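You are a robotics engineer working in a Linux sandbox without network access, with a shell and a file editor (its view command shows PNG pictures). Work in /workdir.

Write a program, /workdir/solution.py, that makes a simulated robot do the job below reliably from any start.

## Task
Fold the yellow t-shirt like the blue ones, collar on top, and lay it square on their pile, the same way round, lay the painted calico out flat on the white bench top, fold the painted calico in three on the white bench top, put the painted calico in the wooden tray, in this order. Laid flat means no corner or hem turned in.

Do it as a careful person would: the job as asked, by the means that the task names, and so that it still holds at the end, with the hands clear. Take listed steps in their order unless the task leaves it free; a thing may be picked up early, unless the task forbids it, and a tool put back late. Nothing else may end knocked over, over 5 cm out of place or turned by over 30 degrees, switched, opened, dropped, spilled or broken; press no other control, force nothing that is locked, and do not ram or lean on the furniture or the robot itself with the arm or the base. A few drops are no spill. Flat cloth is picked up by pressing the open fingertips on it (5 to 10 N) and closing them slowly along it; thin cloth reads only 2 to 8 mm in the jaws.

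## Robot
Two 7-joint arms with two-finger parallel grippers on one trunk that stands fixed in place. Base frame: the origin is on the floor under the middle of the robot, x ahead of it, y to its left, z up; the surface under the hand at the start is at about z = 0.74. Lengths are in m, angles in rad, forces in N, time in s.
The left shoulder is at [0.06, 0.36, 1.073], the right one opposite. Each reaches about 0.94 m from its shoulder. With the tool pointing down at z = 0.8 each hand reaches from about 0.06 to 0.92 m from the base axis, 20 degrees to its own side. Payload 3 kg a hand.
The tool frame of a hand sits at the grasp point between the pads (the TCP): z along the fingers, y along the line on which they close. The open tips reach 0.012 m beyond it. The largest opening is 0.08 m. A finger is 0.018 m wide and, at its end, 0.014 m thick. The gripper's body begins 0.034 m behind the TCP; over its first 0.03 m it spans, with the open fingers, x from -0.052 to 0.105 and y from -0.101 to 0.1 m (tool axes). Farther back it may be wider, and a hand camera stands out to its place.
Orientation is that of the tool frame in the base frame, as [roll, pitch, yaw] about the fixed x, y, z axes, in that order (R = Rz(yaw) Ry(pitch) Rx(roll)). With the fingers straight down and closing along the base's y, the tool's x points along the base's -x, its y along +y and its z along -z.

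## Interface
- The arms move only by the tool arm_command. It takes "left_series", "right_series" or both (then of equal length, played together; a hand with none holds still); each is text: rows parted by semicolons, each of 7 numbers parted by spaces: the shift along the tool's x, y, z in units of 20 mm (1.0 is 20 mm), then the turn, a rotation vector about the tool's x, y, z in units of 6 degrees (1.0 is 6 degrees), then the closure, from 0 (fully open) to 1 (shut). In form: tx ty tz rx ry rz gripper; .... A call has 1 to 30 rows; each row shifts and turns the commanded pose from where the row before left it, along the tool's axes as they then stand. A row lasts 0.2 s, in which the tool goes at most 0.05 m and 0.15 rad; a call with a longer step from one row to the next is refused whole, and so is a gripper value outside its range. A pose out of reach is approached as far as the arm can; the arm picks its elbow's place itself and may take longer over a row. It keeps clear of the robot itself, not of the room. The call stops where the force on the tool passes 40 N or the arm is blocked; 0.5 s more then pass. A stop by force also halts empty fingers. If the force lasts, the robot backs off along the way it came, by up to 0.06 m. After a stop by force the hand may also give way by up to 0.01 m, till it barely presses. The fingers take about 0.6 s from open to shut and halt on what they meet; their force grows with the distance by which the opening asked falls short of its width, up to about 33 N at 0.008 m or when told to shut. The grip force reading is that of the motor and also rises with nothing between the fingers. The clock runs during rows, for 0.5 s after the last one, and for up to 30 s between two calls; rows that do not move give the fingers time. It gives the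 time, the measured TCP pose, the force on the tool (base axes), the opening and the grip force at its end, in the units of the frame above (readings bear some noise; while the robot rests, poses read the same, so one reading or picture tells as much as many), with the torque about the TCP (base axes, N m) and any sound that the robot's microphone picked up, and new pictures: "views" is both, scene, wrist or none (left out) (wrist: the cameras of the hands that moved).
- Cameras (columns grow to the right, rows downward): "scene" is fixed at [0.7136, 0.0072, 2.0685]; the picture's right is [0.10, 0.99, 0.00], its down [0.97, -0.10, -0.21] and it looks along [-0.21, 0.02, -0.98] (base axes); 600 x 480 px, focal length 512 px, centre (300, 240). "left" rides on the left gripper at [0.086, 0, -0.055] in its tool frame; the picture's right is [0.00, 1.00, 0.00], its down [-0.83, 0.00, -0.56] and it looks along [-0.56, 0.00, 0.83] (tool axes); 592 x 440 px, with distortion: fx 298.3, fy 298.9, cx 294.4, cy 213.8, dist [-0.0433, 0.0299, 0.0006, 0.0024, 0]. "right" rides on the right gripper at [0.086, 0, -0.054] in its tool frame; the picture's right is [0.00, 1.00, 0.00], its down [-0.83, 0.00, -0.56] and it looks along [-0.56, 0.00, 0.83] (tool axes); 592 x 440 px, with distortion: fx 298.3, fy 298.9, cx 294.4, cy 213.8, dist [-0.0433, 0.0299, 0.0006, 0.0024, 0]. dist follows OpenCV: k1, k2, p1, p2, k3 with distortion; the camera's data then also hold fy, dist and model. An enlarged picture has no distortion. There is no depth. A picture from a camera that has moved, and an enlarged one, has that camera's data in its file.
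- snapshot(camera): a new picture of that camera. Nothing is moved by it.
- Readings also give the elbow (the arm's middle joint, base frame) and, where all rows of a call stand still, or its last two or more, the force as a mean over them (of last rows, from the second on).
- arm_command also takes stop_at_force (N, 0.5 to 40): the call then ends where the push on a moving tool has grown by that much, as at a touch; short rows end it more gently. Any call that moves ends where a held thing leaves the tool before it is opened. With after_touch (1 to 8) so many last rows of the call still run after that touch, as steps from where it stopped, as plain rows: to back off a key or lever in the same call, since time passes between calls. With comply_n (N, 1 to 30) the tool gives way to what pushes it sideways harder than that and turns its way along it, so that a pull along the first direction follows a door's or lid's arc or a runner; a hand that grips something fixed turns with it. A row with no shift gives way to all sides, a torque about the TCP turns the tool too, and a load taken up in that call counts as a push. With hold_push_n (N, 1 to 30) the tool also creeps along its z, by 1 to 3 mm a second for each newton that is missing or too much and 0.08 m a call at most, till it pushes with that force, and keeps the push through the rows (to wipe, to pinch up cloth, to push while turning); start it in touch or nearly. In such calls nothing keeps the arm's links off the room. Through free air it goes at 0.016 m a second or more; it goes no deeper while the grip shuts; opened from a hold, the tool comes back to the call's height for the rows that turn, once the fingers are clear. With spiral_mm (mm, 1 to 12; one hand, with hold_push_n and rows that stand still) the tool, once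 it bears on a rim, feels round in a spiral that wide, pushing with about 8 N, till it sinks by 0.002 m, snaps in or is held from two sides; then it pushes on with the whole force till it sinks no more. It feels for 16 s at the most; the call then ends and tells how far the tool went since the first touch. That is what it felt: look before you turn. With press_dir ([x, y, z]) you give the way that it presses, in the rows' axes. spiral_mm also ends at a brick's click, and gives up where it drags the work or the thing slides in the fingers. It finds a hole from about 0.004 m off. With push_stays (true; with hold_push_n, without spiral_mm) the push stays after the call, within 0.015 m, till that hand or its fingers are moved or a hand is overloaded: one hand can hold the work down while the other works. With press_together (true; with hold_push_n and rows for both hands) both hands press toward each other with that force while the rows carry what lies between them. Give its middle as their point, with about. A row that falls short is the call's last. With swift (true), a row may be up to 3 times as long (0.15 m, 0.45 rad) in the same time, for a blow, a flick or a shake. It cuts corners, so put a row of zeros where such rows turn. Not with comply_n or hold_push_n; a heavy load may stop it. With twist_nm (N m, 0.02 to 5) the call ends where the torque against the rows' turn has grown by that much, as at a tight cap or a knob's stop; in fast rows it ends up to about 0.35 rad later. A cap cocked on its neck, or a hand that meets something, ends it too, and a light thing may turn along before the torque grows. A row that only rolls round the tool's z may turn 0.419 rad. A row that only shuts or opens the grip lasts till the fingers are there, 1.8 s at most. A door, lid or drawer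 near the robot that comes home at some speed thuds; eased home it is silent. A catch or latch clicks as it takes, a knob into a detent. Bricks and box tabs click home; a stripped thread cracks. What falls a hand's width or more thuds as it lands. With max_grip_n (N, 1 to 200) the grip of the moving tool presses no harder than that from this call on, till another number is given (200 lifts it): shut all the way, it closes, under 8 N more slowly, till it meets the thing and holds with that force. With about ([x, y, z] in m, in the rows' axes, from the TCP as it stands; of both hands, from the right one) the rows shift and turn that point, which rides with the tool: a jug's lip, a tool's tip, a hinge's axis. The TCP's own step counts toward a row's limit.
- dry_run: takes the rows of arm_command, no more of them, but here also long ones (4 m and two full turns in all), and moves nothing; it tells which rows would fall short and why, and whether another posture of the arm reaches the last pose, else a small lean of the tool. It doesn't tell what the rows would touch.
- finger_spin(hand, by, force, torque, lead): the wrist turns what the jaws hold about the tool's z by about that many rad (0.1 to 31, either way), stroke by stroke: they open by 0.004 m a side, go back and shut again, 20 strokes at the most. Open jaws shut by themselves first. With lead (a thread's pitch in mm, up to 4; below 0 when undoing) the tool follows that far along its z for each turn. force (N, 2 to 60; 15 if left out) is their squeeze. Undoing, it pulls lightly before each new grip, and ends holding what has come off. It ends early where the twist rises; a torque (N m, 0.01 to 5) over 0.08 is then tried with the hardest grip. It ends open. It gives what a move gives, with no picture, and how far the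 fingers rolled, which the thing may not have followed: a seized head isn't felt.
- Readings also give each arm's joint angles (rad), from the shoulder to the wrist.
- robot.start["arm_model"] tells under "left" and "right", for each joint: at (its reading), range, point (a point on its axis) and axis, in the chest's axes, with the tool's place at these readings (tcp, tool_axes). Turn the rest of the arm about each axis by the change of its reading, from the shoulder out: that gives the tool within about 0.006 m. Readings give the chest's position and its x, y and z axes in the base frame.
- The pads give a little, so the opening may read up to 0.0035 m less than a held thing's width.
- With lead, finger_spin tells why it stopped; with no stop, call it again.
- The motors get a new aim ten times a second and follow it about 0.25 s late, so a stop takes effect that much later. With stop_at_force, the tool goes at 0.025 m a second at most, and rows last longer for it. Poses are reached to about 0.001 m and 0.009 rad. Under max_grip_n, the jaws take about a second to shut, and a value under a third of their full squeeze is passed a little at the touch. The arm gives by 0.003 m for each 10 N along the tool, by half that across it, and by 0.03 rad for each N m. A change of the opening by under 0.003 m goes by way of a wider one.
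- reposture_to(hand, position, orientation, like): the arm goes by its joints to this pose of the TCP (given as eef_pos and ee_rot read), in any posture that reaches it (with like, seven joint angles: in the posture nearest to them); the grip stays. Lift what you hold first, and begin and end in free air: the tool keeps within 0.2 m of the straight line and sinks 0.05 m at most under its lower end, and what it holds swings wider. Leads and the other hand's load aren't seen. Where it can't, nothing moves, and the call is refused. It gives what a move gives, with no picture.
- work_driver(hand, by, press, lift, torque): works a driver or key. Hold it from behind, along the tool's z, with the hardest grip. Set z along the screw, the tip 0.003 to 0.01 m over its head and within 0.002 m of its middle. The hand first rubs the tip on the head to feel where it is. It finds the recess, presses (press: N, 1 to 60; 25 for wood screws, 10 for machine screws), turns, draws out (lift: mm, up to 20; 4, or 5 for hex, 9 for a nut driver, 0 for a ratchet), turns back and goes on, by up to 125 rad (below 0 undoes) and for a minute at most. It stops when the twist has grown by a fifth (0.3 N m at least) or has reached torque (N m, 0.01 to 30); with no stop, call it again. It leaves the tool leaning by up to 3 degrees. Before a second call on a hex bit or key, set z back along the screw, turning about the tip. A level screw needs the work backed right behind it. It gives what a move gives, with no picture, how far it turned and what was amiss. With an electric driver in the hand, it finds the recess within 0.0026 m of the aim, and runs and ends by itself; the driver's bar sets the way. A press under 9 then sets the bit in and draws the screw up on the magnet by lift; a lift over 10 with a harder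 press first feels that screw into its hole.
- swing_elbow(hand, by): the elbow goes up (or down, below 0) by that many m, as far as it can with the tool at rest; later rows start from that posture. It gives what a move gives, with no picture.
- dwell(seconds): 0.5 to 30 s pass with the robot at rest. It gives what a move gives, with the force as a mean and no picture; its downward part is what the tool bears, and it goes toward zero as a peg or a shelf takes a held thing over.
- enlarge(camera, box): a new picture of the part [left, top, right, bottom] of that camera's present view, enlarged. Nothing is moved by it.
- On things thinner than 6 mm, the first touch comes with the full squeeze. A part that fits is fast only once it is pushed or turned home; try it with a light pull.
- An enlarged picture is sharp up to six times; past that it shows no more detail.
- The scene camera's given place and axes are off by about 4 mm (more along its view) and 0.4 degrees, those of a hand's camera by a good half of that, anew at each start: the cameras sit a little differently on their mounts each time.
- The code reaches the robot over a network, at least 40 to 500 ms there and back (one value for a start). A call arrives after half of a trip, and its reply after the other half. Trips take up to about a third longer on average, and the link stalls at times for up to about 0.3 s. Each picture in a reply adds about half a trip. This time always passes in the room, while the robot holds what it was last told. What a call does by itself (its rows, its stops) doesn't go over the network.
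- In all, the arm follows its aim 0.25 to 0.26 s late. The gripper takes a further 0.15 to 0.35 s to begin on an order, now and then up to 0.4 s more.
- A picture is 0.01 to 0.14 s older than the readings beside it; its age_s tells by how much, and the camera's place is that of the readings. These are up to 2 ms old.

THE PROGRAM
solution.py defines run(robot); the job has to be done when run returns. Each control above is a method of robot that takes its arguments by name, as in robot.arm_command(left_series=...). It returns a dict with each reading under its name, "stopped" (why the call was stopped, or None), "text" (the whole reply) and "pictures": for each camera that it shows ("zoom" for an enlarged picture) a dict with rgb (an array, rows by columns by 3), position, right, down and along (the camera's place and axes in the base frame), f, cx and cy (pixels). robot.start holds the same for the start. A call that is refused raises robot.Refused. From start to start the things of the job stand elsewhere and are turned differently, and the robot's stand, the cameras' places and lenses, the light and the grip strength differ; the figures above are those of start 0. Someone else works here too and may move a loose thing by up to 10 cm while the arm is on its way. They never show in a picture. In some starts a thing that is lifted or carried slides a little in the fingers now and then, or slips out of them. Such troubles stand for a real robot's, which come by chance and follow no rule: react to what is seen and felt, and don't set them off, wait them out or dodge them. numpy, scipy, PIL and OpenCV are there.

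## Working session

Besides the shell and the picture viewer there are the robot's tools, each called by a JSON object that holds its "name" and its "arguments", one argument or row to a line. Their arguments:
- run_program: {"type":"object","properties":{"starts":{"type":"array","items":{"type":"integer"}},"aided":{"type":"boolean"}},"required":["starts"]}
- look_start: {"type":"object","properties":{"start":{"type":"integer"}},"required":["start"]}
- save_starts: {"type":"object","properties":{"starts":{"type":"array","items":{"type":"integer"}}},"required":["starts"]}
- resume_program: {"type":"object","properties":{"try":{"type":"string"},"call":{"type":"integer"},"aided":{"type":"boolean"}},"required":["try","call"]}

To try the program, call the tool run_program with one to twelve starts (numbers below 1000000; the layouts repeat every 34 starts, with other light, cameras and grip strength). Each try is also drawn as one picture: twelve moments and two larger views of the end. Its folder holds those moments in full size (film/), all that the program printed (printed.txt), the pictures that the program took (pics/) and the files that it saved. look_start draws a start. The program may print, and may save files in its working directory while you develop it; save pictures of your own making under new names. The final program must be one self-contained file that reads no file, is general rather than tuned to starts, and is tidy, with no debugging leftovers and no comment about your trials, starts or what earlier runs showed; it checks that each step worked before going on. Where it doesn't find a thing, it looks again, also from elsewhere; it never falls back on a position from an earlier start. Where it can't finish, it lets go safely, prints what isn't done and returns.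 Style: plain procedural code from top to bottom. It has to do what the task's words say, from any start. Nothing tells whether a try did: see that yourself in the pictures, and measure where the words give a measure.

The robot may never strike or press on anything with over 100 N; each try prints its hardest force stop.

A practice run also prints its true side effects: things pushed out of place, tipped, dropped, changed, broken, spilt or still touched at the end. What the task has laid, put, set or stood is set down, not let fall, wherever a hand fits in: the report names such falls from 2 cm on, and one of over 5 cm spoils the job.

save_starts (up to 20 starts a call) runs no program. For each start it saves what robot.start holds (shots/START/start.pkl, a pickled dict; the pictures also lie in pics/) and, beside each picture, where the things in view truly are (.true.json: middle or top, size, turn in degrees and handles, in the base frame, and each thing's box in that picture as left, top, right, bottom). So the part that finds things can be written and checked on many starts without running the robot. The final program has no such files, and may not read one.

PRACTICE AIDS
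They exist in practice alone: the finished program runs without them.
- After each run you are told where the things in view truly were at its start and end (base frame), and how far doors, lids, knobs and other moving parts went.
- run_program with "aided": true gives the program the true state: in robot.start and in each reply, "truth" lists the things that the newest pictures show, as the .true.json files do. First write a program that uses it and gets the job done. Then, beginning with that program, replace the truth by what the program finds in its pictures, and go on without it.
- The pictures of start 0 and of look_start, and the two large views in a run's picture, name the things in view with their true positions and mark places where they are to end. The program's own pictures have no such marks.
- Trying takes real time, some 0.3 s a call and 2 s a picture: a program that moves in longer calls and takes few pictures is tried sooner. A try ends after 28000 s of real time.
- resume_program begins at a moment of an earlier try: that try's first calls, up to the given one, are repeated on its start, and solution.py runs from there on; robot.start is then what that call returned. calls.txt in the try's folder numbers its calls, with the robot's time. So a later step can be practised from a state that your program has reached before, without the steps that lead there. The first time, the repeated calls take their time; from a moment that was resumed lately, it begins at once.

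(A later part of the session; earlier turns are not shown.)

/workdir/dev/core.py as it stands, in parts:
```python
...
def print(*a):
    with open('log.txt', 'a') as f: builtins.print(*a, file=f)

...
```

View /tmp/a.png

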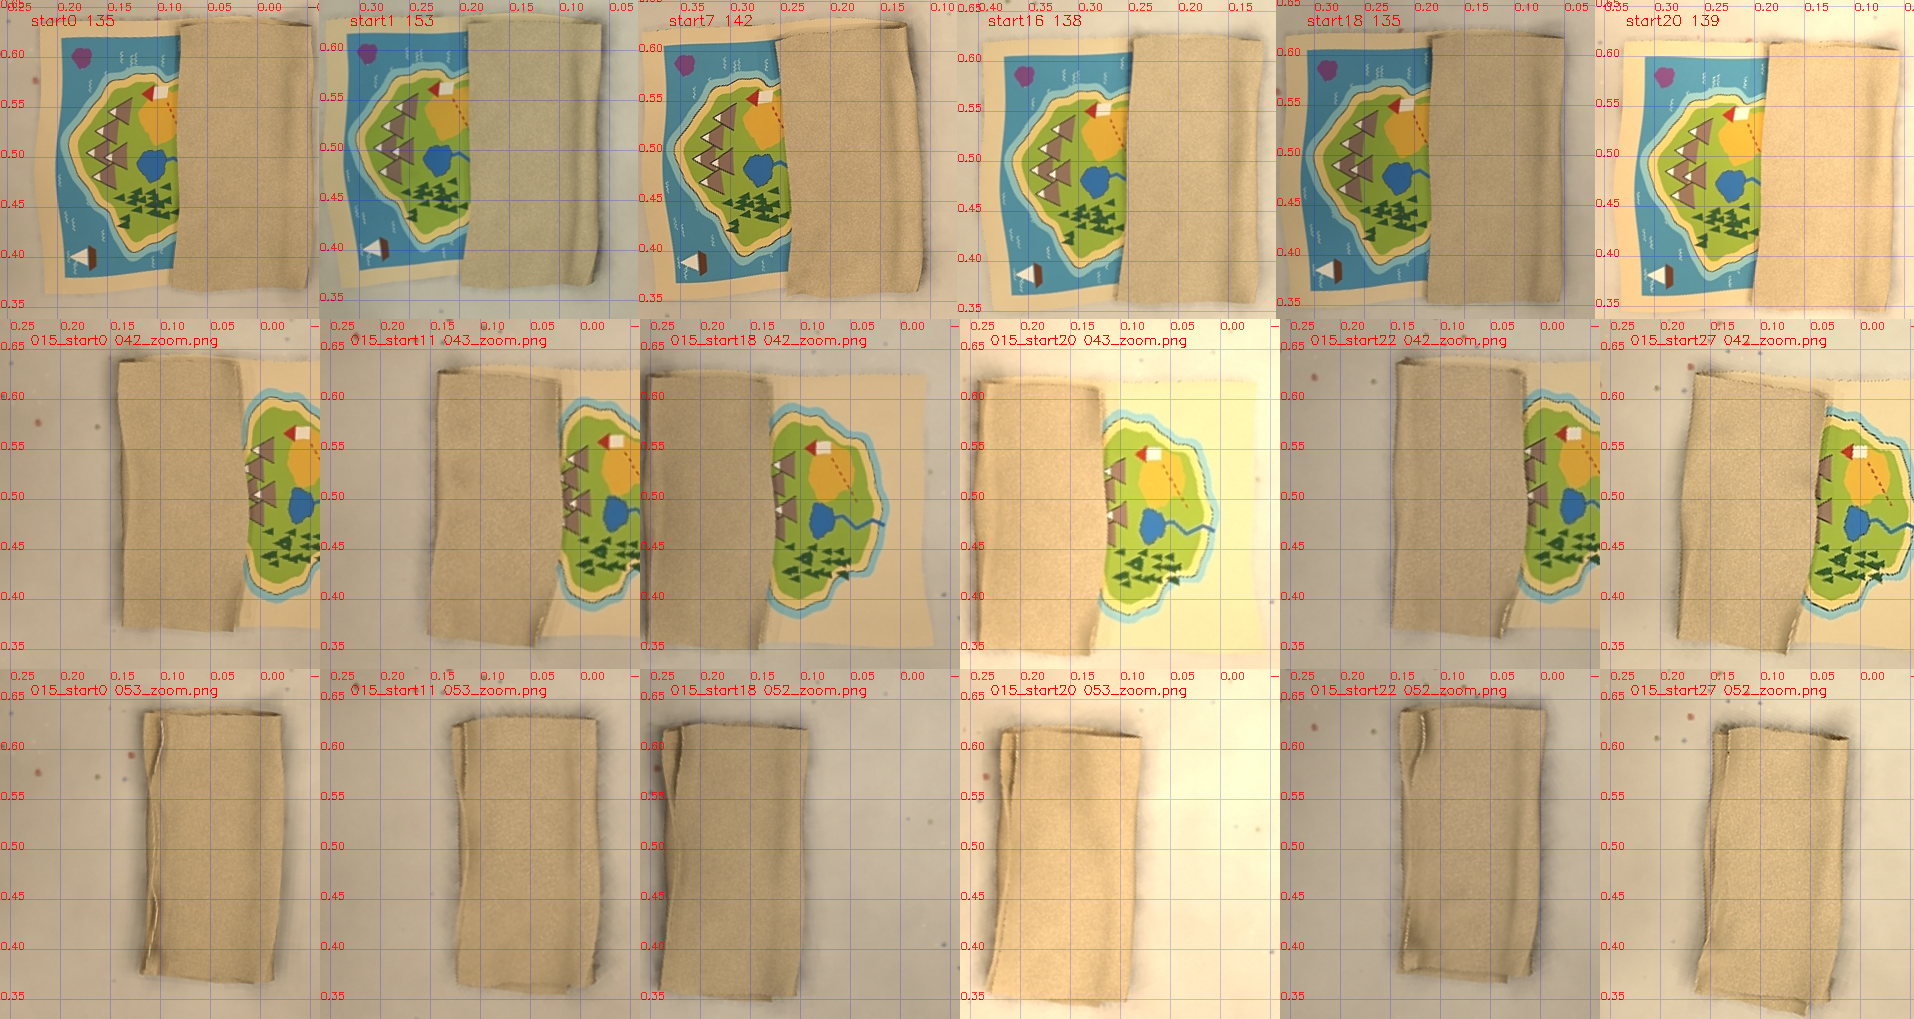

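View /tmp/b.png

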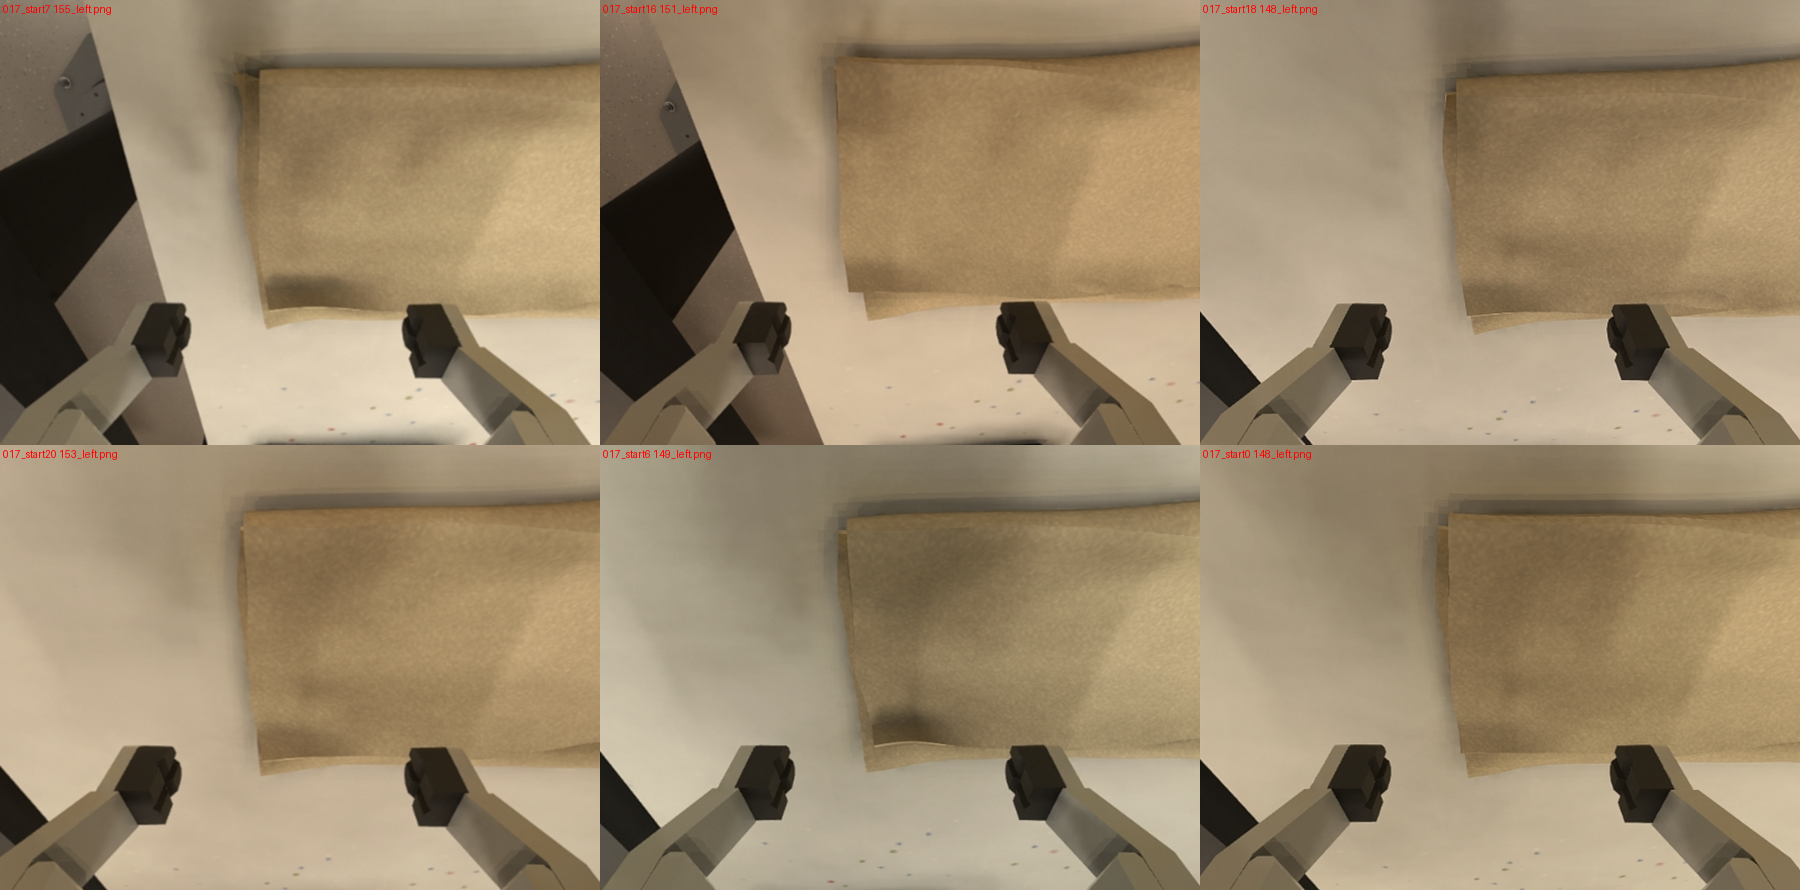

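```bash
cd /workdir; cat > dev/tr.py <<'EOF'
import sys,re,numpy as np
for s in sys.argv[2:]:
    L=open(f'runs/{sys.argv[1]}_start{s}/log.txt').read().split('\n')
    def g(k,i=-1):
        l=[l for l in L if l.startswith('look '+k)][i]; return [float(x) for x in re.findall(r'-?\d+\.\d+',l)]
    def rel(a,b):
        t=np.radians(b[2]); d=np.array(a[:2])-b[:2]; return f"du {1000*(d@[np.cos(t),np.sin(t)]):5.0f} dv {1000*(d@[-np.sin(t),np.cos(t)]):5.0f} da {a[2]-b[2]:5.1f} L {a[3]:.3f}/{a[4]:.3f} W {a[5]:.3f}/{a[6]:.3f}"
    try: print(f'{s:>4} shirt',rel(g('laid'),g('pile')),'| calico',rel(g('stowed'),g('tray')))
    except IndexError: print(s,'incomplete')
EOF
python3 dev/tr.py 017 0 1 2 25 7 16 28 18 20 13 6 26; cat runs/017_start7/log.txt | tail -28
```

```text
   0 shirt du     6 dv    -4 da  -6.1 L 0.193/0.209 W 0.182/0.194 | calico du     8 dv     2 da   1.0 L 0.263/0.269 W 0.135/0.141
   1 shirt du     2 dv    -5 da  -1.5 L 0.214/0.221 W 0.184/0.189 | calico du     6 dv    -4 da  -2.6 L 0.257/0.270 W 0.139/0.147
   2 shirt du   -21 dv    -4 da   0.6 L 0.206/0.210 W 0.179/0.182 | calico du    11 dv     3 da  -3.6 L 0.264/0.267 W 0.142/0.159
  25 shirt du     6 dv    -2 da   2.5 L 0.191/0.205 W 0.185/0.199 | calico du    11 dv     3 da  -1.6 L 0.258/0.265 W 0.139/0.151
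   7 shirt du     7 dv    -1 da  -2.0 L 0.198/0.218 W 0.192/0.200 | calico du     7 dv     6 da   0.2 L 0.255/0.271 W 0.135/0.144
  16 shirt du     5 dv    -0 da  -0.3 L 0.214/0.216 W 0.191/0.196 | calico du    21 dv    -1 da   0.6 L 0.265/0.273 W 0.138/0.143
  28 shirt du   -15 dv    -4 da   2.6 L 0.208/0.211 W 0.187/0.189 | calico du     4 dv    -9 da  -7.6 L 0.254/0.266 W 0.148/0.155
  18 shirt du     5 dv    -7 da   6.5 L 0.187/0.206 W 0.183/0.200 | calico du     4 dv     4 da  -0.1 L 0.257/0.266 W 0.136/0.144
  20 shirt du    -9 dv     4 da   2.3 L 0.216/0.219 W 0.186/0.188 | calico du    10 dv    -1 da  -1.1 L 0.263/0.267 W 0.137/0.144
  13 shirt du     4 dv    -5 da  -2.4 L 0.198/0.217 W 0.180/0.191 | calico du    16 dv    -2 da  -3.9 L 0.258/0.264 W 0.135/0.144
   6 shirt du   -20 dv    -2 da   2.0 L 0.203/0.206 W 0.189/0.196 | calico du    13 dv     4 da   2.0 L 0.259/0.269 W 0.135/0.148
  26 shirt du    18 dv    -6 da   6.0 L 0.193/0.214 W 0.190/0.201 | calico du    12 dv     5 da  -0.4 L 0.262/0.267 W 0.138/0.151
pinch t193 l(0.581,0.191,0.7617 g7.5/32) r(0.579,0.058,0.7612 g8.3/12)
follow [ 0.451 -0.166]
carry t206 l(0.379,-0.094,0.8094 g7.5/32) r(0.370,-0.229,0.8087 g7.9/10)
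look laid_packet (0.458,-0.167) a-3.6 L0.198/0.218 W0.192/0.200 A0.0372
look calico (0.751,-0.171) a107.4 L0.376/0.415 W0.278/0.396 A0.1033
press t228 r(0.670,0.142,0.7541 g59.7/0)
look calico (0.719,-0.023) a81.7 L0.419/0.429 W0.264/0.279 A0.1108
press t251 l(0.455,0.347,0.7535 g60.1/0) r(0.456,0.128,0.7538 g59.7/0)
look calico (0.495,0.236) a89.8 L0.416/0.429 W0.266/0.279 A0.1123
edge l 1
edge r 1
pinch t271 l(0.609,0.040,0.7539 g2.7/37) r(0.376,0.033,0.7537 g2.5/37)
carry t274 l(0.608,0.235,0.7586 g2.7/37) r(0.375,0.240,0.7559 g2.5/37)
look calico (0.488,0.273) a93.2 L0.274/0.280 W0.273/0.279 A0.0741
press t295 l(0.483,0.341,0.7535 g59.8/0) r(0.493,0.161,0.7544 g60.5/0)
look calico (0.488,0.251) a92.9 L0.275/0.281 W0.271/0.280 A0.0744
edge l 3
edge r 5
pinch t321 l(0.599,0.380,0.7539 g2.4/36) r(0.366,0.368,0.7541 g2.3/37)
carry t324 l(0.608,0.203,0.7598 g2.4/37) r(0.374,0.190,0.7579 g2.8/37)
look calico (0.488,0.206) a93.1 L0.142/0.146 W0.279/0.282 A0.0395
edge l 3
pinch t354 l(0.371,0.202,0.7546 g8.4/6)
follow [0.518 0.623]
carry t368 l(0.437,0.624,0.7665 g5.0/37)
look tray (0.518,0.622) a-0.0 L0.348/0.348 W0.207/0.207 A0.0724
look stowed_calico (0.525,0.628) a0.2 L0.255/0.271 W0.135/0.144 A0.0323
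end t375  2584
```

```bash
cd /workdir && wc -l dev/final.py && sed -n 1,330p dev/final.py
```

```text
946 dev/final.py
"""Folds the yellow t-shirt onto the blue pile, then spreads the calico, folds it in three and lays it in the tray.

Every step is look, act, look again. A hand's state is [x, y, z, yaw, lean x, lean y, closure] in m and degrees.
A thing is a dict with its outline's points, its middle, its axes u and v, and its length and width along them.
"""
import cv2
import numpy as np
from scipy.ndimage import distance_transform_edt, map_coordinates
from scipy.optimize import least_squares
from scipy.spatial.transform import Rotation

TABLE = 0.74
TOUCH = TABLE + 0.0145                  # the TCP's height with the fingertips on cloth
PILE_TOP = TABLE + 0.042
BENCH = (0.17, 1.0, -0.72, 0.84)        # the area that is searched: x from, to, y from, to
CALICO = (0.417, 0.267)                 # its size when flat

HANDS = ('left', 'right')
SIDE = {'left': 1, 'right': -1}
SHOULDER = {h: np.array([0.06, 0.36 * SIDE[h]]) for h in HANDS}
READY = {h: np.array([0.45, 0.30 * SIDE[h], 0.95]) for h in HANDS}
PARK = {h: np.array([0.35, 0.56 * SIDE[h], 1.25]) for h in HANDS}
REACH = 0.79                            # from a shoulder, with the fingers straight down
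NEAREST = 0.312                         # the least x at which both hands work side by side
IN_LINE = 0.233                         # the least distance between two hands, one behind the other
X, Y = np.eye(2)

# Pinches across an edge: the inner finger stands `bite` inside it, the outer one `margin` outside.
SHIRT_EDGE = {'bite': 0.028, 'margin': 0.010, 'rows': 2}
SHIRT_FOLD = {'bite': 0.038, 'margin': 0.010, 'rows': 2}
CALICO_EDGE = {'bite': 0.040, 'margin': 0.010, 'rows': 8}
ALL_LAYERS = {'bite': 0.060, 'margin': 0.015, 'rows': 4, 'tilt': 2}

S = {}                                  # the robot, its last reply, the cameras' corrections, the pile and the tray


# ---------------------------------------------------------------------------------------------- plane geometry

def unit(degrees):
    return np.array([np.cos(np.radians(degrees)), np.sin(np.radians(degrees))])


def angle(e):
    return np.degrees(np.arctan2(e[1], e[0]))


def perp(e):
    return np.array([-e[1], e[0]])


def turned(p, degrees):
    return p[0] * unit(degrees) + p[1] * perp(unit(degrees))


def farthest(points, direction):
    return points[np.argmax(points @ direction)]


def reach(hand, p):
    return np.linalg.norm(np.asarray(p)[:2] - SHOULDER[hand])


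def box_of(points, u):
    """Fits a rectangle to the sides of an area given by its points, starting from the axis u."""
    for _ in range(3):
        axis = u
        uv = np.c_[points @ axis, points @ perp(axis)]
        sides, slopes, weights = [], [], []
        for k in (0, 1):
            across, along = uv[:, k], uv[:, 1 - k]
            first, last = np.percentile(along, [0.5, 99.5])
            cuts = {t: across[np.abs(along - t) < 0.002] for t in first + np.linspace(0.15, 0.85, 21) * (last - first)}
            t = np.array([t for t in cuts if len(cuts[t])])
            i, j = np.triu_indices(len(t), 3)
            for pick in (np.min, np.max):
                side = np.array([pick(cuts[x]) for x in t])
                wobble = np.std(side - np.polyval(np.polyfit(t, side, 1), t))
                sides.append(np.median(side))
                slopes.append(np.median((side[j] - side[i]) / (t[j] - t[i])) * (1 if k else -1))
                weights.append((np.ptp(t) / (0.001 + wobble)) ** 2)
        u = unit(angle(axis) + np.degrees(np.average(slopes, weights=weights)))
    u0, u1, v0, v1 = sides
    return {'points': points, 'mid': (u0 + u1) / 2 * axis + (v0 + v1) / 2 * perp(axis), 'u': axis, 'v': perp(axis),
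            'length': u1 - u0, 'width': v1 - v0}


def long_axis(points, near):
    _, (a, b), turn = cv2.minAreaRect(points.astype('f4'))
    axis = unit(turn + (90 if b > a else 0))
    return axis if axis @ near >= 0 else -axis


def inside(xy, thing, margin):
    d = xy - thing['mid']
    return (np.abs(d @ thing['u']) < thing['length'] / 2 + margin) & (np.abs(d @ thing['v']) < thing['width'] / 2 + margin)


def corner(thing, along_u, along_v):
    return farthest(thing['points'], along_u * thing['u'] + along_v * thing['v'])


def area(points):
    return len(points) * 1e-6


def is_rectangle(thing, length, width, slack):
    """Whether the thing has about that size, with nothing sticking out of it."""
    return (abs(thing['length'] - length) < slack and abs(thing['width'] - width) < slack
            and inside(thing['points'], thing, slack).all())


# ---------------------------------------------------------------------------------------------- moving the arms

def tool(yaw, lean):
    """The tool's axes: fingers down and closing along y, turned by yaw, their tips then swung toward lean."""
    swing = Rotation.from_rotvec(np.radians([lean[1], -lean[0], 0.0]))
    return (swing * Rotation.from_euler('z', yaw, degrees=True)).as_matrix() @ np.diag([-1.0, 1.0, -1.0])


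def yaw_along(direction, near):
    """The yaw next to `near` at which the fingers close along that direction."""
    yaw = angle(direction) - 90
    return yaw + 180 * np.round((near - yaw) / 180)


def closure(opening):
    return float(np.clip(1 - opening / 0.08, 0, 1))


def spot(p, z, yaw=0.0, grip=1.0, lean=(0, 0)):
    return np.r_[p[0], p[1], z, yaw, lean, grip]


def shifted(s, shift, rise=0.0):
    return s + np.r_[shift, rise, 0, 0, 0, 0]


def state(hand):
    axes = Rotation.from_euler('xyz', S['now'][hand + '_ee_rot']).as_matrix()
    z = axes[:, 2]
    lean = np.degrees(np.arccos(np.clip(-z[2], -1, 1))) * z[:2] / max(np.linalg.norm(z[:2]), 1e-9)
    yaw = -angle((tool(0, lean).T @ axes)[:2, 0])
    q = S['now'][hand + '_joint angles']
    wound = SIDE[hand] * np.degrees(q[6] - q[0] - q[2])
    return np.r_[S['now'][hand + '_eef_pos'], yaw + 360 * np.round((wound - yaw) / 360), lean, S['grip'][hand]]


def gap(hand):
    return S['now'][hand + '_finger_gap']


def holds(hand):
    return S['grip'][hand] > 0.99 and gap(hand) > 0.0008


def series(states):
    axes = [tool(s[3], s[4:6]) for s in states]
    rows = [np.r_[a.T @ (t - s)[:3] / 0.02, np.degrees(Rotation.from_matrix(a.T @ b).as_rotvec()) / 6, t[6]]
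            for s, t, a, b in zip(states, states[1:], axes, axes[1:])]
    return '; '.join(' '.join(f'{x:.4f}' for x in row) for row in rows)


def send(paths, **options):
    """Plays one state a row, splitting rows that are too long. Tells whether the hands got to the end."""
    full = {h: np.vstack([state(h), paths[h]]) for h in paths}
    steps = [np.diff(a, axis=0) for a in full.values()]
    need = np.max([np.maximum(np.linalg.norm(d[:, :3], axis=1) / 0.047, np.linalg.norm(d[:, 3:6], axis=1) / 8)
                   for d in steps], axis=0)
    parts = np.maximum(np.ceil(need), 1)
    t = np.concatenate([[0]] + [i + np.arange(1, n + 1) / n for i, n in enumerate(parts)])
    full = {h: np.column_stack([np.interp(t, np.arange(len(a)), column) for column in a.T]) for h, a in full.items()}
    for i in range(0, len(t) - 1, 30):
        piece = {h: a[i:i + 31] for h, a in full.items()}
        S['now'] = S['robot'].arm_command(**{h + '_series': series(a) for h, a in piece.items()}, **options)
        S['grip'].update({h: a[-1, 6] for h, a in piece.items()})
        short = max(np.linalg.norm((state(h) - a[-1])[:3]) for h, a in piece.items())
        if S['now']['stopped'] or short > 0.015:
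            return False
    return True


def plan(at, ways, step=0.045, settle=0):
    """Rows from the states `at` through the waypoints; each way bends round the arm's own shoulder."""
    paths = {h: [] for h in ways}
    for goals in zip(*ways.values()):
        goals = dict(zip(ways, goals))
        n = int(np.ceil(max(max(np.linalg.norm((goals[h] - at[h])[:3]) / step,
                                np.linalg.norm((goals[h] - at[h])[3:6]) / 7.5, 0.1) for h in ways)))
        for h in ways:
            rows = np.linspace(at[h], goals[h], n + 1)[1:]
            least = np.minimum(0.34, np.linspace(reach(h, at[h]), reach(h, goals[h]), n + 1)[1:, None])
            out = rows[:, :2] - SHOULDER[h]
            rows[:, :2] = SHOULDER[h] + out * np.maximum(1, least / np.linalg.norm(out, axis=1, keepdims=True))
            paths[h] += list(rows)
        at = goals
    return {h: np.array(rows + [rows[-1]] * settle) for h, rows in paths.items()}


def move(ways, step=0.045, settle=0, **options):
    return send(plan({h: state(h) for h in ways}, ways, step, settle), **options)


def above(states):
    """The states raised clear of the bench, in easy reach, with two close hands drawn apart."""
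    out = {h: np.r_[s[:2], max(s[2], 0.88), s[3:]] for h, s in states.items()}
    if len(out) == 2:
        d = (out['left'] - out['right'])[:2]
        for h in out:
            out[h][:2] += SIDE[h] * max(0, 0.33 / np.linalg.norm(d) - 1) / 2 * d
    for h, s in out.items():
        s[:2] = SHOULDER[h] + (s[:2] - SHOULDER[h]) * np.clip(reach(h, s), 0.32, 0.78) / reach(h, s)
    return out


def approach(goals):
    over = above(goals)
    first = {h: np.r_[READY[h], s[3] * 0.7, 0, 0, s[6]] if state(h)[2] > 1.12 else over[h] for h, s in goals.items()}
    return move({h: [first[h], over[h], goals[h]] for h in goals}, settle=2)


def park():
    """Takes the hands out of the scene camera's view: together, else one by one, else by the joints."""
    for hands in (HANDS, ['right'], ['left'], ['right']):
        busy = {h: state(h) for h in hands if np.linalg.norm(state(h)[:3] - PARK[h]) > 0.03}
        if busy:
            over = above(busy)
            move({h: [np.r_[s[:2], max(s[2], 0.82), s[3:]], over[h], np.r_[READY[h], s[3] * 0.7, 0, 0, s[6]],
                      np.r_[PARK[h], 0, 0, 0, s[6]]] for h, s in busy.items()})
    for h in HANDS:
        if np.linalg.norm(state(h)[:3] - PARK[h]) > 0.03:
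            S['now'] = S['robot'].reposture_to(hand=h, position=PARK[h].tolist(), orientation=[np.pi, 0, np.pi])


# ---------------------------------------------------------------------------------------------- seeing

def project(pic, points):
    d = np.asarray(points, float) - np.asarray(pic['position'])
    depth = d @ np.asarray(pic['along'])
    x, y = (d @ np.asarray(pic[k]) / np.maximum(depth, 1e-3) for k in ('right', 'down'))
    if pic['camera'] in HANDS:
        k1, k2, p1, p2, k3 = pic['dist']
        x, y = np.clip(x, -2, 2), np.clip(y, -2, 2)
        r2 = x * x + y * y
        s = 1 + r2 * (k1 + r2 * (k2 + r2 * k3))
        x, y = x * s + 2 * p1 * x * y + p2 * (r2 + 2 * x * x), y * s + p1 * (r2 + 2 * y * y) + 2 * p2 * x * y
    return pic['cx'] + pic['f'] * x, pic['cy'] + pic.get('fy', pic['f']) * y, depth


def snapshot(camera):
    return dict(S['robot'].snapshot(camera=camera)['pictures'][camera], camera=camera)


def enlarged(scene, box):
    u, v, _ = project(scene, [[x, y, TABLE] for x in box[:2] for y in box[2:]])
    height, width = scene['rgb'].shape[:2]
    part = [int(max(0, u.min())), int(max(0, v.min())), int(min(width, u.max())), int(min(height, v.max()))]
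    return dict(S['robot'].enlarge(camera='scene', box=part)['pictures']['zoom'], camera='scene')


def hand_survey():
    """The bench as the hand cameras see it from its two ends and from nearer the middle."""
    pics = []
    for y in (0.72, 0.42, 0.16):
        move({h: [spot((0.55, y * SIDE[h]), 1.15, -90 * SIDE[h], 0)] for h in HANDS}, settle=2)
        pics += [snapshot(h) for h in HANDS]
    return pics


def sample(pic, xy, z):
    """The colours at the places xy at height z, as log ratios against the white bench (warmer: the bench near by)."""
    on_hand = pic['camera'] in HANDS
    seen_at = xy if on_hand else xy @ S['warp'][:, :2].T + S['warp'][:, 2]
    u, v, depth = project(pic, np.dstack([seen_at, np.full(xy.shape[:2], z)]))
    height, width = pic['rgb'].shape[:2]
    above_fingers = 0.62 * height if on_hand else height - 1
    ok = (depth > 0.02) & (u > 1) & (u < width - 1) & (v > 1) & (v < above_fingers)
    rgb = cv2.remap(np.ascontiguousarray(pic['rgb']), (u - 0.5).astype('f4'), (v - 0.5).astype('f4'),
                    cv2.INTER_LINEAR, borderMode=cv2.BORDER_REPLICATE)
    r, g, b = np.log(cv2.GaussianBlur(rgb.astype('f4'), (0, 0), 1.0) + 6).transpose(2, 0, 1)
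    red, warm = r - g - S['white'][pic['camera']][0], g - b - S['white'][pic['camera']][1]
    plain = ok & (np.abs(warm) < 0.06) & (np.abs(red) < 0.1)
    level = np.percentile(g[plain], 75) if plain.sum() > 20 else np.median(g)
    tint = cv2.blur(warm * plain, (201, 201)) / (cv2.blur(plain.astype('f4'), (201, 201)) + 0.02)
    return {'xy': xy, 'ok': ok, 'red': red, 'warm': warm, 'warmer': warm - tint, 'light': g - level,
            'depth': np.where(ok, depth, 9)}


def top_view(pics, box, z=TABLE + 0.002):
    """The box seen from straight above, a pixel to the mm, each place taken from the nearest camera that shows it."""
    xy = np.dstack(np.meshgrid(np.arange(box[0], box[1], 0.001), np.arange(box[2], box[3], 0.001), indexing='ij'))
    view = sample(pics[0], xy, z)
    for pic in pics[1:]:
        other = sample(pic, xy, z)
        nearer = other['depth'] < view['depth']
        for key in view:
            view[key][nearer] = other[key][nearer]
    return view


def is_yellow(view):
    return view['ok'] & (view['warm'] > 0.44) & (view['red'] > -0.01) & (view['red'] < 0.42 * view['warm'] - 0.023)


def is_blue(view):
    return view['ok'] & (view['red'] < -0.22) & (view['warm'] < -0.08)


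def is_wood(view):
    return view['ok'] & (view['warm'] > 0.22) & (view['red'] > np.maximum(0.13, 0.42 * view['warm'])) & (view['light'] > -1.6)


def is_coloured(view):
    return view['ok'] & ((np.abs(view['warmer']) > 0.068) | (np.abs(view['red']) > 0.2)) & (view['light'] > -0.95)


def is_cream(view):
    return (view['warmer'] > 0.08) & (view['warmer'] < 0.26) & (view['light'] > -0.45) & (np.abs(view['red']) < 0.12)


def morph(mask, operation, size):
    return cv2.morphologyEx(mask.astype('u1'), operation, np.ones((size, size))) > 0


def blob(mask, opening, weight=None):
    """The largest part of a mask, or that with the most weight, its holes filled."""
    outlines = cv2.findContours(morph(mask, cv2.MORPH_OPEN, opening).astype('u1'), cv2.RETR_EXTERNAL, cv2.CHAIN_APPROX_NONE)[0]
    parts = [cv2.drawContours(np.zeros(mask.shape, 'u1'), [o], -1, 1, -1) > 0 for o in outlines if cv2.contourArea(o) > 1000]
    return max(parts, key=lambda part: (part if weight is None else weight[part]).sum(), default=np.zeros(mask.shape, bool))
```

```bash
cd /workdir && sed -n 330,660p dev/final.py
```

```text
def hull(mask):
    filled = mask.astype('u1')
    if mask.any():
        cv2.fillConvexPoly(filled, cv2.convexHull(cv2.findNonZero(filled)), 1)
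    return filled > 0


def block_points(pics, box, test, top, opening):
    """The footprint of the largest dark block of a colour: what its outlines at its foot and at its top share."""
    shared = True
    for z in (TABLE + 0.004, top):
        view = top_view(pics, box, z)
        shared = shared & hull(blob(test(view), opening, -view['light'] * test(view)))
    return view['xy'][shared]


def pile_points(pics, box):
    return block_points(pics, box, is_blue, PILE_TOP - 0.004, 7)


def tray_points(pics, box):
    return block_points(pics, box, is_wood, TABLE + 0.025, 9)


def shirt_points(pics, box):
    view = top_view(pics, box)
    return view['xy'][blob(is_yellow(view), 7)]


def packet_points(pics, box, base=TABLE):
    """The folded shirt, together with its print, which reaches round the fold."""
    view = top_view(pics, box, base + 0.008)
    return view['xy'][hull(blob(is_yellow(view), 7))]


def laid_packet_points(pics, box):
    return packet_points(pics, box, PILE_TOP)


def calico_points(pics, box):
    view = top_view(pics, box)
    shirt = blob(is_yellow(view), 7)
    mask = is_coloured(view) & ~inside(view['xy'], S['pile'], 0.02) & ~inside(view['xy'], S['tray'], 0.008)
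    if shirt.sum() > 15000:
        mask &= ~morph(shirt, cv2.MORPH_DILATE, 13)
    mask = morph(morph(mask, cv2.MORPH_OPEN, 3), cv2.MORPH_CLOSE, 5)
    return view['xy'][blob(blob(mask, 1, is_cream(view)), 9)]


def stowed_calico_points(pics, box):
    view = top_view(pics, box, TABLE + 0.012)
    mask = is_coloured(view) & ~is_wood(view) & inside(view['xy'], S['tray'], 0.06)
    return view['xy'][blob(mask, 15, inside(view['xy'], S['tray'], 0))]


def look(points_of, name, least=0.02):
    """The points that a thing covers: from the scene camera, at a second go, else from the hand cameras."""
    park()
    for _ in range(2):
        scene = snapshot('scene')
        points = points_of([scene], BENCH)
        if area(points) > least:
            (x0, y0), (x1, y1) = points.min(0) - 0.07, points.max(0) + 0.07
            closer = points_of([enlarged(scene, (x0, x1, y0, y1))], (x0, x1, y0, y1))
            return closer if area(closer) > 0.8 * area(points) else points
    points = points_of(hand_survey(), BENCH)
    park()
    if area(points) < least:
        raise RuntimeError(f'{name} is nowhere to be seen')
    return points


def find_pile_and_tray():
    S['pile'] = box_of(look(pile_points, 'the blue pile', 0.03), X)
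    points = look(tray_points, 'the tray', 0.06)
    S['tray'] = box_of(points, long_axis(points, X))


def follow(key, points_of):
    """Takes over the new place of the pile or the tray if a picture shows the whole of it somewhere else."""
    old, points = S[key], points_of([snapshot('scene')], BENCH)
    if area(points) > 0.8 * area(old['points']):
        new = box_of(points, old['u'])
        same_size = max(abs(new[k] - old[k]) for k in ('length', 'width')) < 0.01
        if same_size and np.linalg.norm(new['mid'] - old['mid']) > 0.012:
            S[key] = new


def edge_shift(pic, p, normal, z, test):
    """How far beyond p the cloth's edge lies in a hand camera's picture; None if it doesn't show there."""
    out, side = np.arange(-0.042, 0.036, 0.001), np.arange(-0.009, 0.0095, 0.001)
    view = sample(pic, p + out[:, None, None] * normal + side[None, :, None] * perp(normal), z)
    cloth = test(view).mean(1)
    drop = [cloth[i - 12:i].mean() - cloth[i:i + 6].mean() for i in range(12, len(out) - 5)]
    best = int(np.argmax(drop))
    return out[best + 12] - 0.0005 if drop[best] > 0.6 and view['ok'].mean() > 0.9 else None


def calibrate_cameras():
    """Takes each camera's white from the bench, and fits the scene camera's view of the shirt to the hand cameras'."""
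    box = (0.19, 0.88, -0.28, 0.56)
    move({h: [spot((0.45, 0.22 * SIDE[h]), 1.08, 0, 0)] for h in HANDS}, settle=2)
    hand_pics = [snapshot(h) for h in HANDS]
    park()
    scene = enlarged(snapshot('scene'), box)
    for pic in hand_pics + [scene]:
        for cast in (0.3, 0.08):
            view = top_view([pic], (0.33, 0.85, -0.25, 0.45))
            plain = view['ok'] & (np.abs(view['warm']) < cast) & (np.abs(view['red']) < cast)
            if plain.sum() > 2000:
                plain &= view['light'] > np.percentile(view['light'][plain], 90) - 0.3
                S['white'][pic['camera']] += [np.median(view[k][plain]) for k in ('red', 'warm')]

    rim = []
    for view in (top_view([pic], box) for pic in hand_pics):
        shirt = blob(is_yellow(view), 7)
        seen = cv2.erode(view['ok'].astype('u1'), np.ones((9, 9)), borderValue=0) > 0
        rim += list(view['xy'][shirt & ~morph(shirt, cv2.MORPH_ERODE, 3) & seen][::3])
    view = top_view([scene], box)
    shirt = blob(is_yellow(view), 7)
    if len(rim) < 50 or not shirt.any():
        return
    rim, mid = np.array(rim), view['xy'][shirt].mean(0)
    distance = np.where(shirt, 1 - distance_transform_edt(shirt), distance_transform_edt(~shirt))

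    def warp(p):
        linear = np.array([[1 + p[2], -p[3]], [p[3], 1 + p[2]]])
        return np.c_[linear, mid - linear @ mid + p[:2]]

    def misfit(p):
        pixels = (rim @ warp(p)[:, :2].T + warp(p)[:, 2] - [box[0], box[2]]) * 1000
        d = map_coordinates(distance, pixels.T, order=1, mode='nearest') - p[4]
        return np.r_[np.sign(d) * np.sqrt(np.log1p((d / 3) ** 2) * 60 / len(d)), p[2] / 0.003, p[3] / 0.005, p[4]]

    fit = least_squares(misfit, np.zeros(5), x_scale=[0.001, 0.001, 0.003, 0.003, 1]).x
    if np.linalg.norm(fit[:2]) < 0.03:
        S['warp'] = warp(fit)


# ---------------------------------------------------------------------------------------------- handling cloth

def touch_down(goals, thick):
    """Lowers the hands to just above the cloth. Returns the still rows in which they then press, or None."""
    move({h: [s] for h, s in goals.items()}, step=0.02, stop_at_force=8)
    if any(np.linalg.norm((state(h) - s)[:3]) > 0.01 for h, s in goals.items()):
        return None
    return {h: [state(h)] * (7 + int(thick / 0.003)) for h in goals}


def press_along(at, places, thick, opening):
    """Presses the fingertips on the cloth (at: hand -> place, yaw) and takes them through places (hand -> the like)."""
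    goals = {h: spot(p, TOUCH + thick + 0.002, yaw, closure(opening)) for h, (p, yaw) in at.items()}
    if approach({h: shifted(s, (0, 0), 0.04) for h, s in goals.items()}):
        rows = touch_down(goals, thick)
        if rows:
            send({h: np.array(rows[h] + [np.r_[p, rows[h][0][2], yaw, rows[h][0][4:]] for p, yaw in places[h]])
                  for h in at}, hold_push_n=4)


def slide(at, pivot, legs, thick=0.004, opening=0.06):
    """Slides the cloth over the bench; each leg gives the pivot's shift and the turn, counted from the start."""
    marks = np.array([[0, 0, 0]] + [np.r_[shift, turn] for shift, turn in legs], float)
    radius = max(np.linalg.norm(p - pivot) for p, _ in at.values())
    steps = []
    for a, b in zip(marks, marks[1:]):
        way, turn = np.linalg.norm((b - a)[:2]), abs(b - a)[2]
        steps += list(np.linspace(a, b, 1 + int(np.ceil(max((way + radius * np.radians(turn)) / 0.018, turn / 7.5, 2))))[1:])
    places = {h: [(pivot + s[:2] + turned(p - pivot, s[2]), yaw + s[2]) for s in steps] for h, (p, yaw) in at.items()}
    press_along(at, places, thick, opening)


def let_go(ahead, opening=0.03, sweep=0.025):
    """Opens the fingers and brushes the part that they held down flat, toward `ahead`, before they rise."""
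    stroke = ((0, 0.0005), (0, 0.001), (0, 0.0015), (0, 0.002), (0.33, 0.003), (0.66, 0.004), (1, 0.008),
              (1.2, 0.025), (1.2, 0.06))
    send({h: np.array([shifted(np.r_[state(h)[:6], closure(opening)], d * sweep * part, rise) for part, rise in stroke])
          for h, d in ahead.items()})


def pinch(at, test, wary, bite, margin, rows, tilt=0, thick=0.0):
    """Pinches the cloth across its edge (at: hand -> point on the edge, outward normal, yaw to keep near).

    The hand cameras correct the points. If they show the edge gone, a wary pinch is given up for a new look.
    """
    opening = bite + margin
    goals = {h: spot(p + n * (margin - opening / 2), TOUCH + thick + 0.003, yaw_along(n, yaw), closure(opening), -tilt * n)
             for h, (p, n, yaw) in at.items()}
    if not approach({h: shifted(s, (0, 0), 0.047) for h, s in goals.items()}):
        return False
    shifts = {h: edge_shift(snapshot(h), p, n, TABLE + 0.002 + thick / 3, test) for h, (p, n, _) in at.items()}
    seen = [abs(d) for d in shifts.values() if d is not None]
    if wary and (not seen or max(seen) > 0.018):
        return False
    still = touch_down({h: shifted(s, (shifts[h] or 0) * at[h][1]) for h, s in goals.items()}, thick)
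    if not still:
        return False
    shut = {h: np.r_[still[h][0][:6], 1] for h in at}
    if not send({h: np.vstack([still[h], np.linspace(still[h][0], shut[h], rows + 1)[1:]]) for h in at}, hold_push_n=7):
        send({h: np.array([state(h)] * 2) for h in at})
    if all(holds(h) for h in at):
        return True
    let_go({h: n for h, (_, n, _) in at.items()}, sweep=0.015)
    return False


def carry(legs):
    """Plays legs of rows with cloth in the fingers and tells whether it got there.

    Where a hand loses it or is stopped, a last leg that is well along is finished; else the cloth is taken back.
    """
    trail = {h: [shifted(state(h), (0, 0), 0.003)] for h in legs[0]}
    for leg in legs:
        if send(leg) and all(holds(h) for h in leg):
            trail = {h: trail[h] + list(leg[h]) for h in leg}
            continue
        off = sum(np.linalg.norm((leg[h] - state(h))[:, :3], axis=1) for h in leg)
        row = int(np.argmin(off))
        if leg is legs[-1] and row > 0.55 * len(off):
            send({h: leg[h][row:] for h in leg})
            return True
        send({h: np.array(trail[h] + list(leg[h][:row]))[::-1] for h in leg})
        return False
    return True


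def fold_over(at, normal, flaps, land, sweep=0.025, rows=14):
    """Turns pinched edges over a crease that lies `flaps` (hand -> distance) behind the fingers, and lets go."""
    arcs, ahead = {}, {}
    for h, (_, n, _) in at.items():
        s = state(h)
        ahead[h] = n - 2 * (n @ normal) * normal
        turn = yaw_along(ahead[h], s[3]) - s[3]
        end = s[:2] - 2 * flaps[h] * normal
        lean = np.interp(reach(h, end), [0.68, 0.82], [0, 12]) * (end - SHOULDER[h]) / reach(h, end)
        t = np.linspace(0, 1, rows + 1)[1:]
        heights = s[2] + 0.002 + (TOUCH + land - s[2]) * t + 0.58 * flaps[h] * np.sin(np.pi * t)
        arcs[h] = np.array([spot(s[:2] + (end - s[:2]) * part, z, s[3] + turn * part, 1, lean * part)
                            for part, z in zip((1 - np.cos(np.pi * t)) / 2, heights)])
    if carry([arcs]):
        let_go(ahead, sweep=sweep)
    else:
        let_go({h: n for h, (_, n, _) in at.items()}, sweep=sweep)


def peel(hands, normal, length):
    """Rows that lift a pinched end till cloth of that length hangs free."""
    return {h: np.array([spot(state(h)[:2] - normal * 0.7 * length * t, state(h)[2] + (length + 0.06) * t, state(h)[3])
                         for t in np.linspace(0, 1, 13)[1:]]) for h in hands}


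# ---------------------------------------------------------------------------------------------- the shirt

def look_at_shirt():
    """The shirt, with the axes and the size of its body's lower part and the middle of its hem."""
    points, u = look(shirt_points, 'the yellow shirt'), X
    for _ in range(4):
        body = box_of(points[points @ u < (points @ u).min() + 0.22], u)
        u = body['u']
    return dict(body, points=points, hem=body['mid'] - body['length'] / 2 * u)


def hem_line():
    """The x at which the hem is both on the bench, like the pile, and near enough for the far end to be reached."""
    return max(NEAREST, S['pile']['mid'][0] - 0.135)


def sticking_out(shirt, side, crease):
    """Pinches for the hem corner and the sleeve on that side, if they lie beyond the crease."""
    u, out = shirt['u'], side * shirt['v']
    upper = shirt['points'][(shirt['points'] - shirt['hem']) @ u > 0.22]
    cuff = 0.85 * out - 0.53 * u
    at = {'right': (corner(shirt, -1, side) + 0.022 * u, out, 0),
          'left': (farthest(upper, out) - 0.022 * side * perp(-cuff), cuff, 0)}
    return {h: at[h] for h in at if at[h][0] @ out - crease > 0.04}


def fold_left_side(shirt, half, keep):
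    """Folds the left side in to `keep` from the middle. The shirt is first slid to where the right hand gets at it."""
    for attempt in range(6):
        u, v = shirt['u'], shirt['v']
        hem = shirt['hem'] + (half - shirt['width'] / 2) * v
        crease = hem @ v + keep
        at = sticking_out(shirt, 1, crease)
        if not at:
            return shirt
        push = (hem_line() - hem[0]) * X * (hem[0] < NEAREST - 0.02)
        beyond = reach('right', hem + 0.022 * u + half * v + push) - REACH
        if attempt < 3 and (push.any() or beyond > 0.005):
            turn = np.degrees((beyond + 0.005) / 0.35) if beyond > 0 else 0
            slide({'right': (hem + 0.1 * u, 0), 'left': (hem + 0.37 * u, 0)}, hem + 0.37 * u, [(push, turn)])
        elif pinch(at, is_yellow, attempt < 2, **SHIRT_EDGE):
            fold_over(at, v, {h: at[h][0] @ v - crease - SHIRT_EDGE['bite'] for h in at}, 0.0065)
        shirt = look_at_shirt()
    raise RuntimeError('its left side stays open')


def fold_right_side(shirt, sleeve, keep):
    """Draws the shirt away from the pile till its right sleeve lies free, then folds that side in."""
    for attempt in range(7):
        u, v = shirt['u'], shirt['v']
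        hem = shirt['hem'] + (shirt['width'] / 2 - keep) * v
        crease = keep - hem @ v
        at = sticking_out(shirt, -1, crease)
        if not at:
            return
        covered = len(at) == 2 and (hem - farthest(shirt['points'], -v)) @ v < sleeve - 0.015
        if attempt == 0 or attempt < 3 and covered:
            shift = (hem_line() - hem[0]) * X + (0.035 if attempt else 0.06) * Y
            slide({'right': (hem + 0.09 * u - 0.02 * v, 0), 'left': (hem + 0.37 * u - 0.06 * v, 0)}, hem, [(shift, -angle(u))])
        elif pinch(at, is_yellow, attempt < 2, **SHIRT_EDGE):
            fold_over(at, -v, {h: -at[h][0] @ v - crease - SHIRT_EDGE['bite'] for h in at}, 0.0065)
        shirt = look_at_shirt()
    raise RuntimeError('its right side stays open')


def end_pinches(cloth, end):
    """Pinches for both hands, back to back, at the near (-1) or far (1) end of the folded shirt."""
    n = end * cloth['u']
    return {h: (cloth['mid'] + n * cloth['length'] / 2 + SIDE[h] * 0.068 * cloth['v'], n, -90 * SIDE[h]) for h in HANDS}


def fold_hem_to_collar(lane):
    """Brings the strip into the lane and folds it in half. Returns the packet and the strip's length."""
    length = 0
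    for attempt in range(7):
        strip = box_of(look(shirt_points, 'the yellow shirt'), X)
        mid, u = strip['mid'], strip['u']
        length = max(length, np.ptp(strip['points'] @ u))
        if strip['length'] < 0.65 * length:
            return strip, length
```

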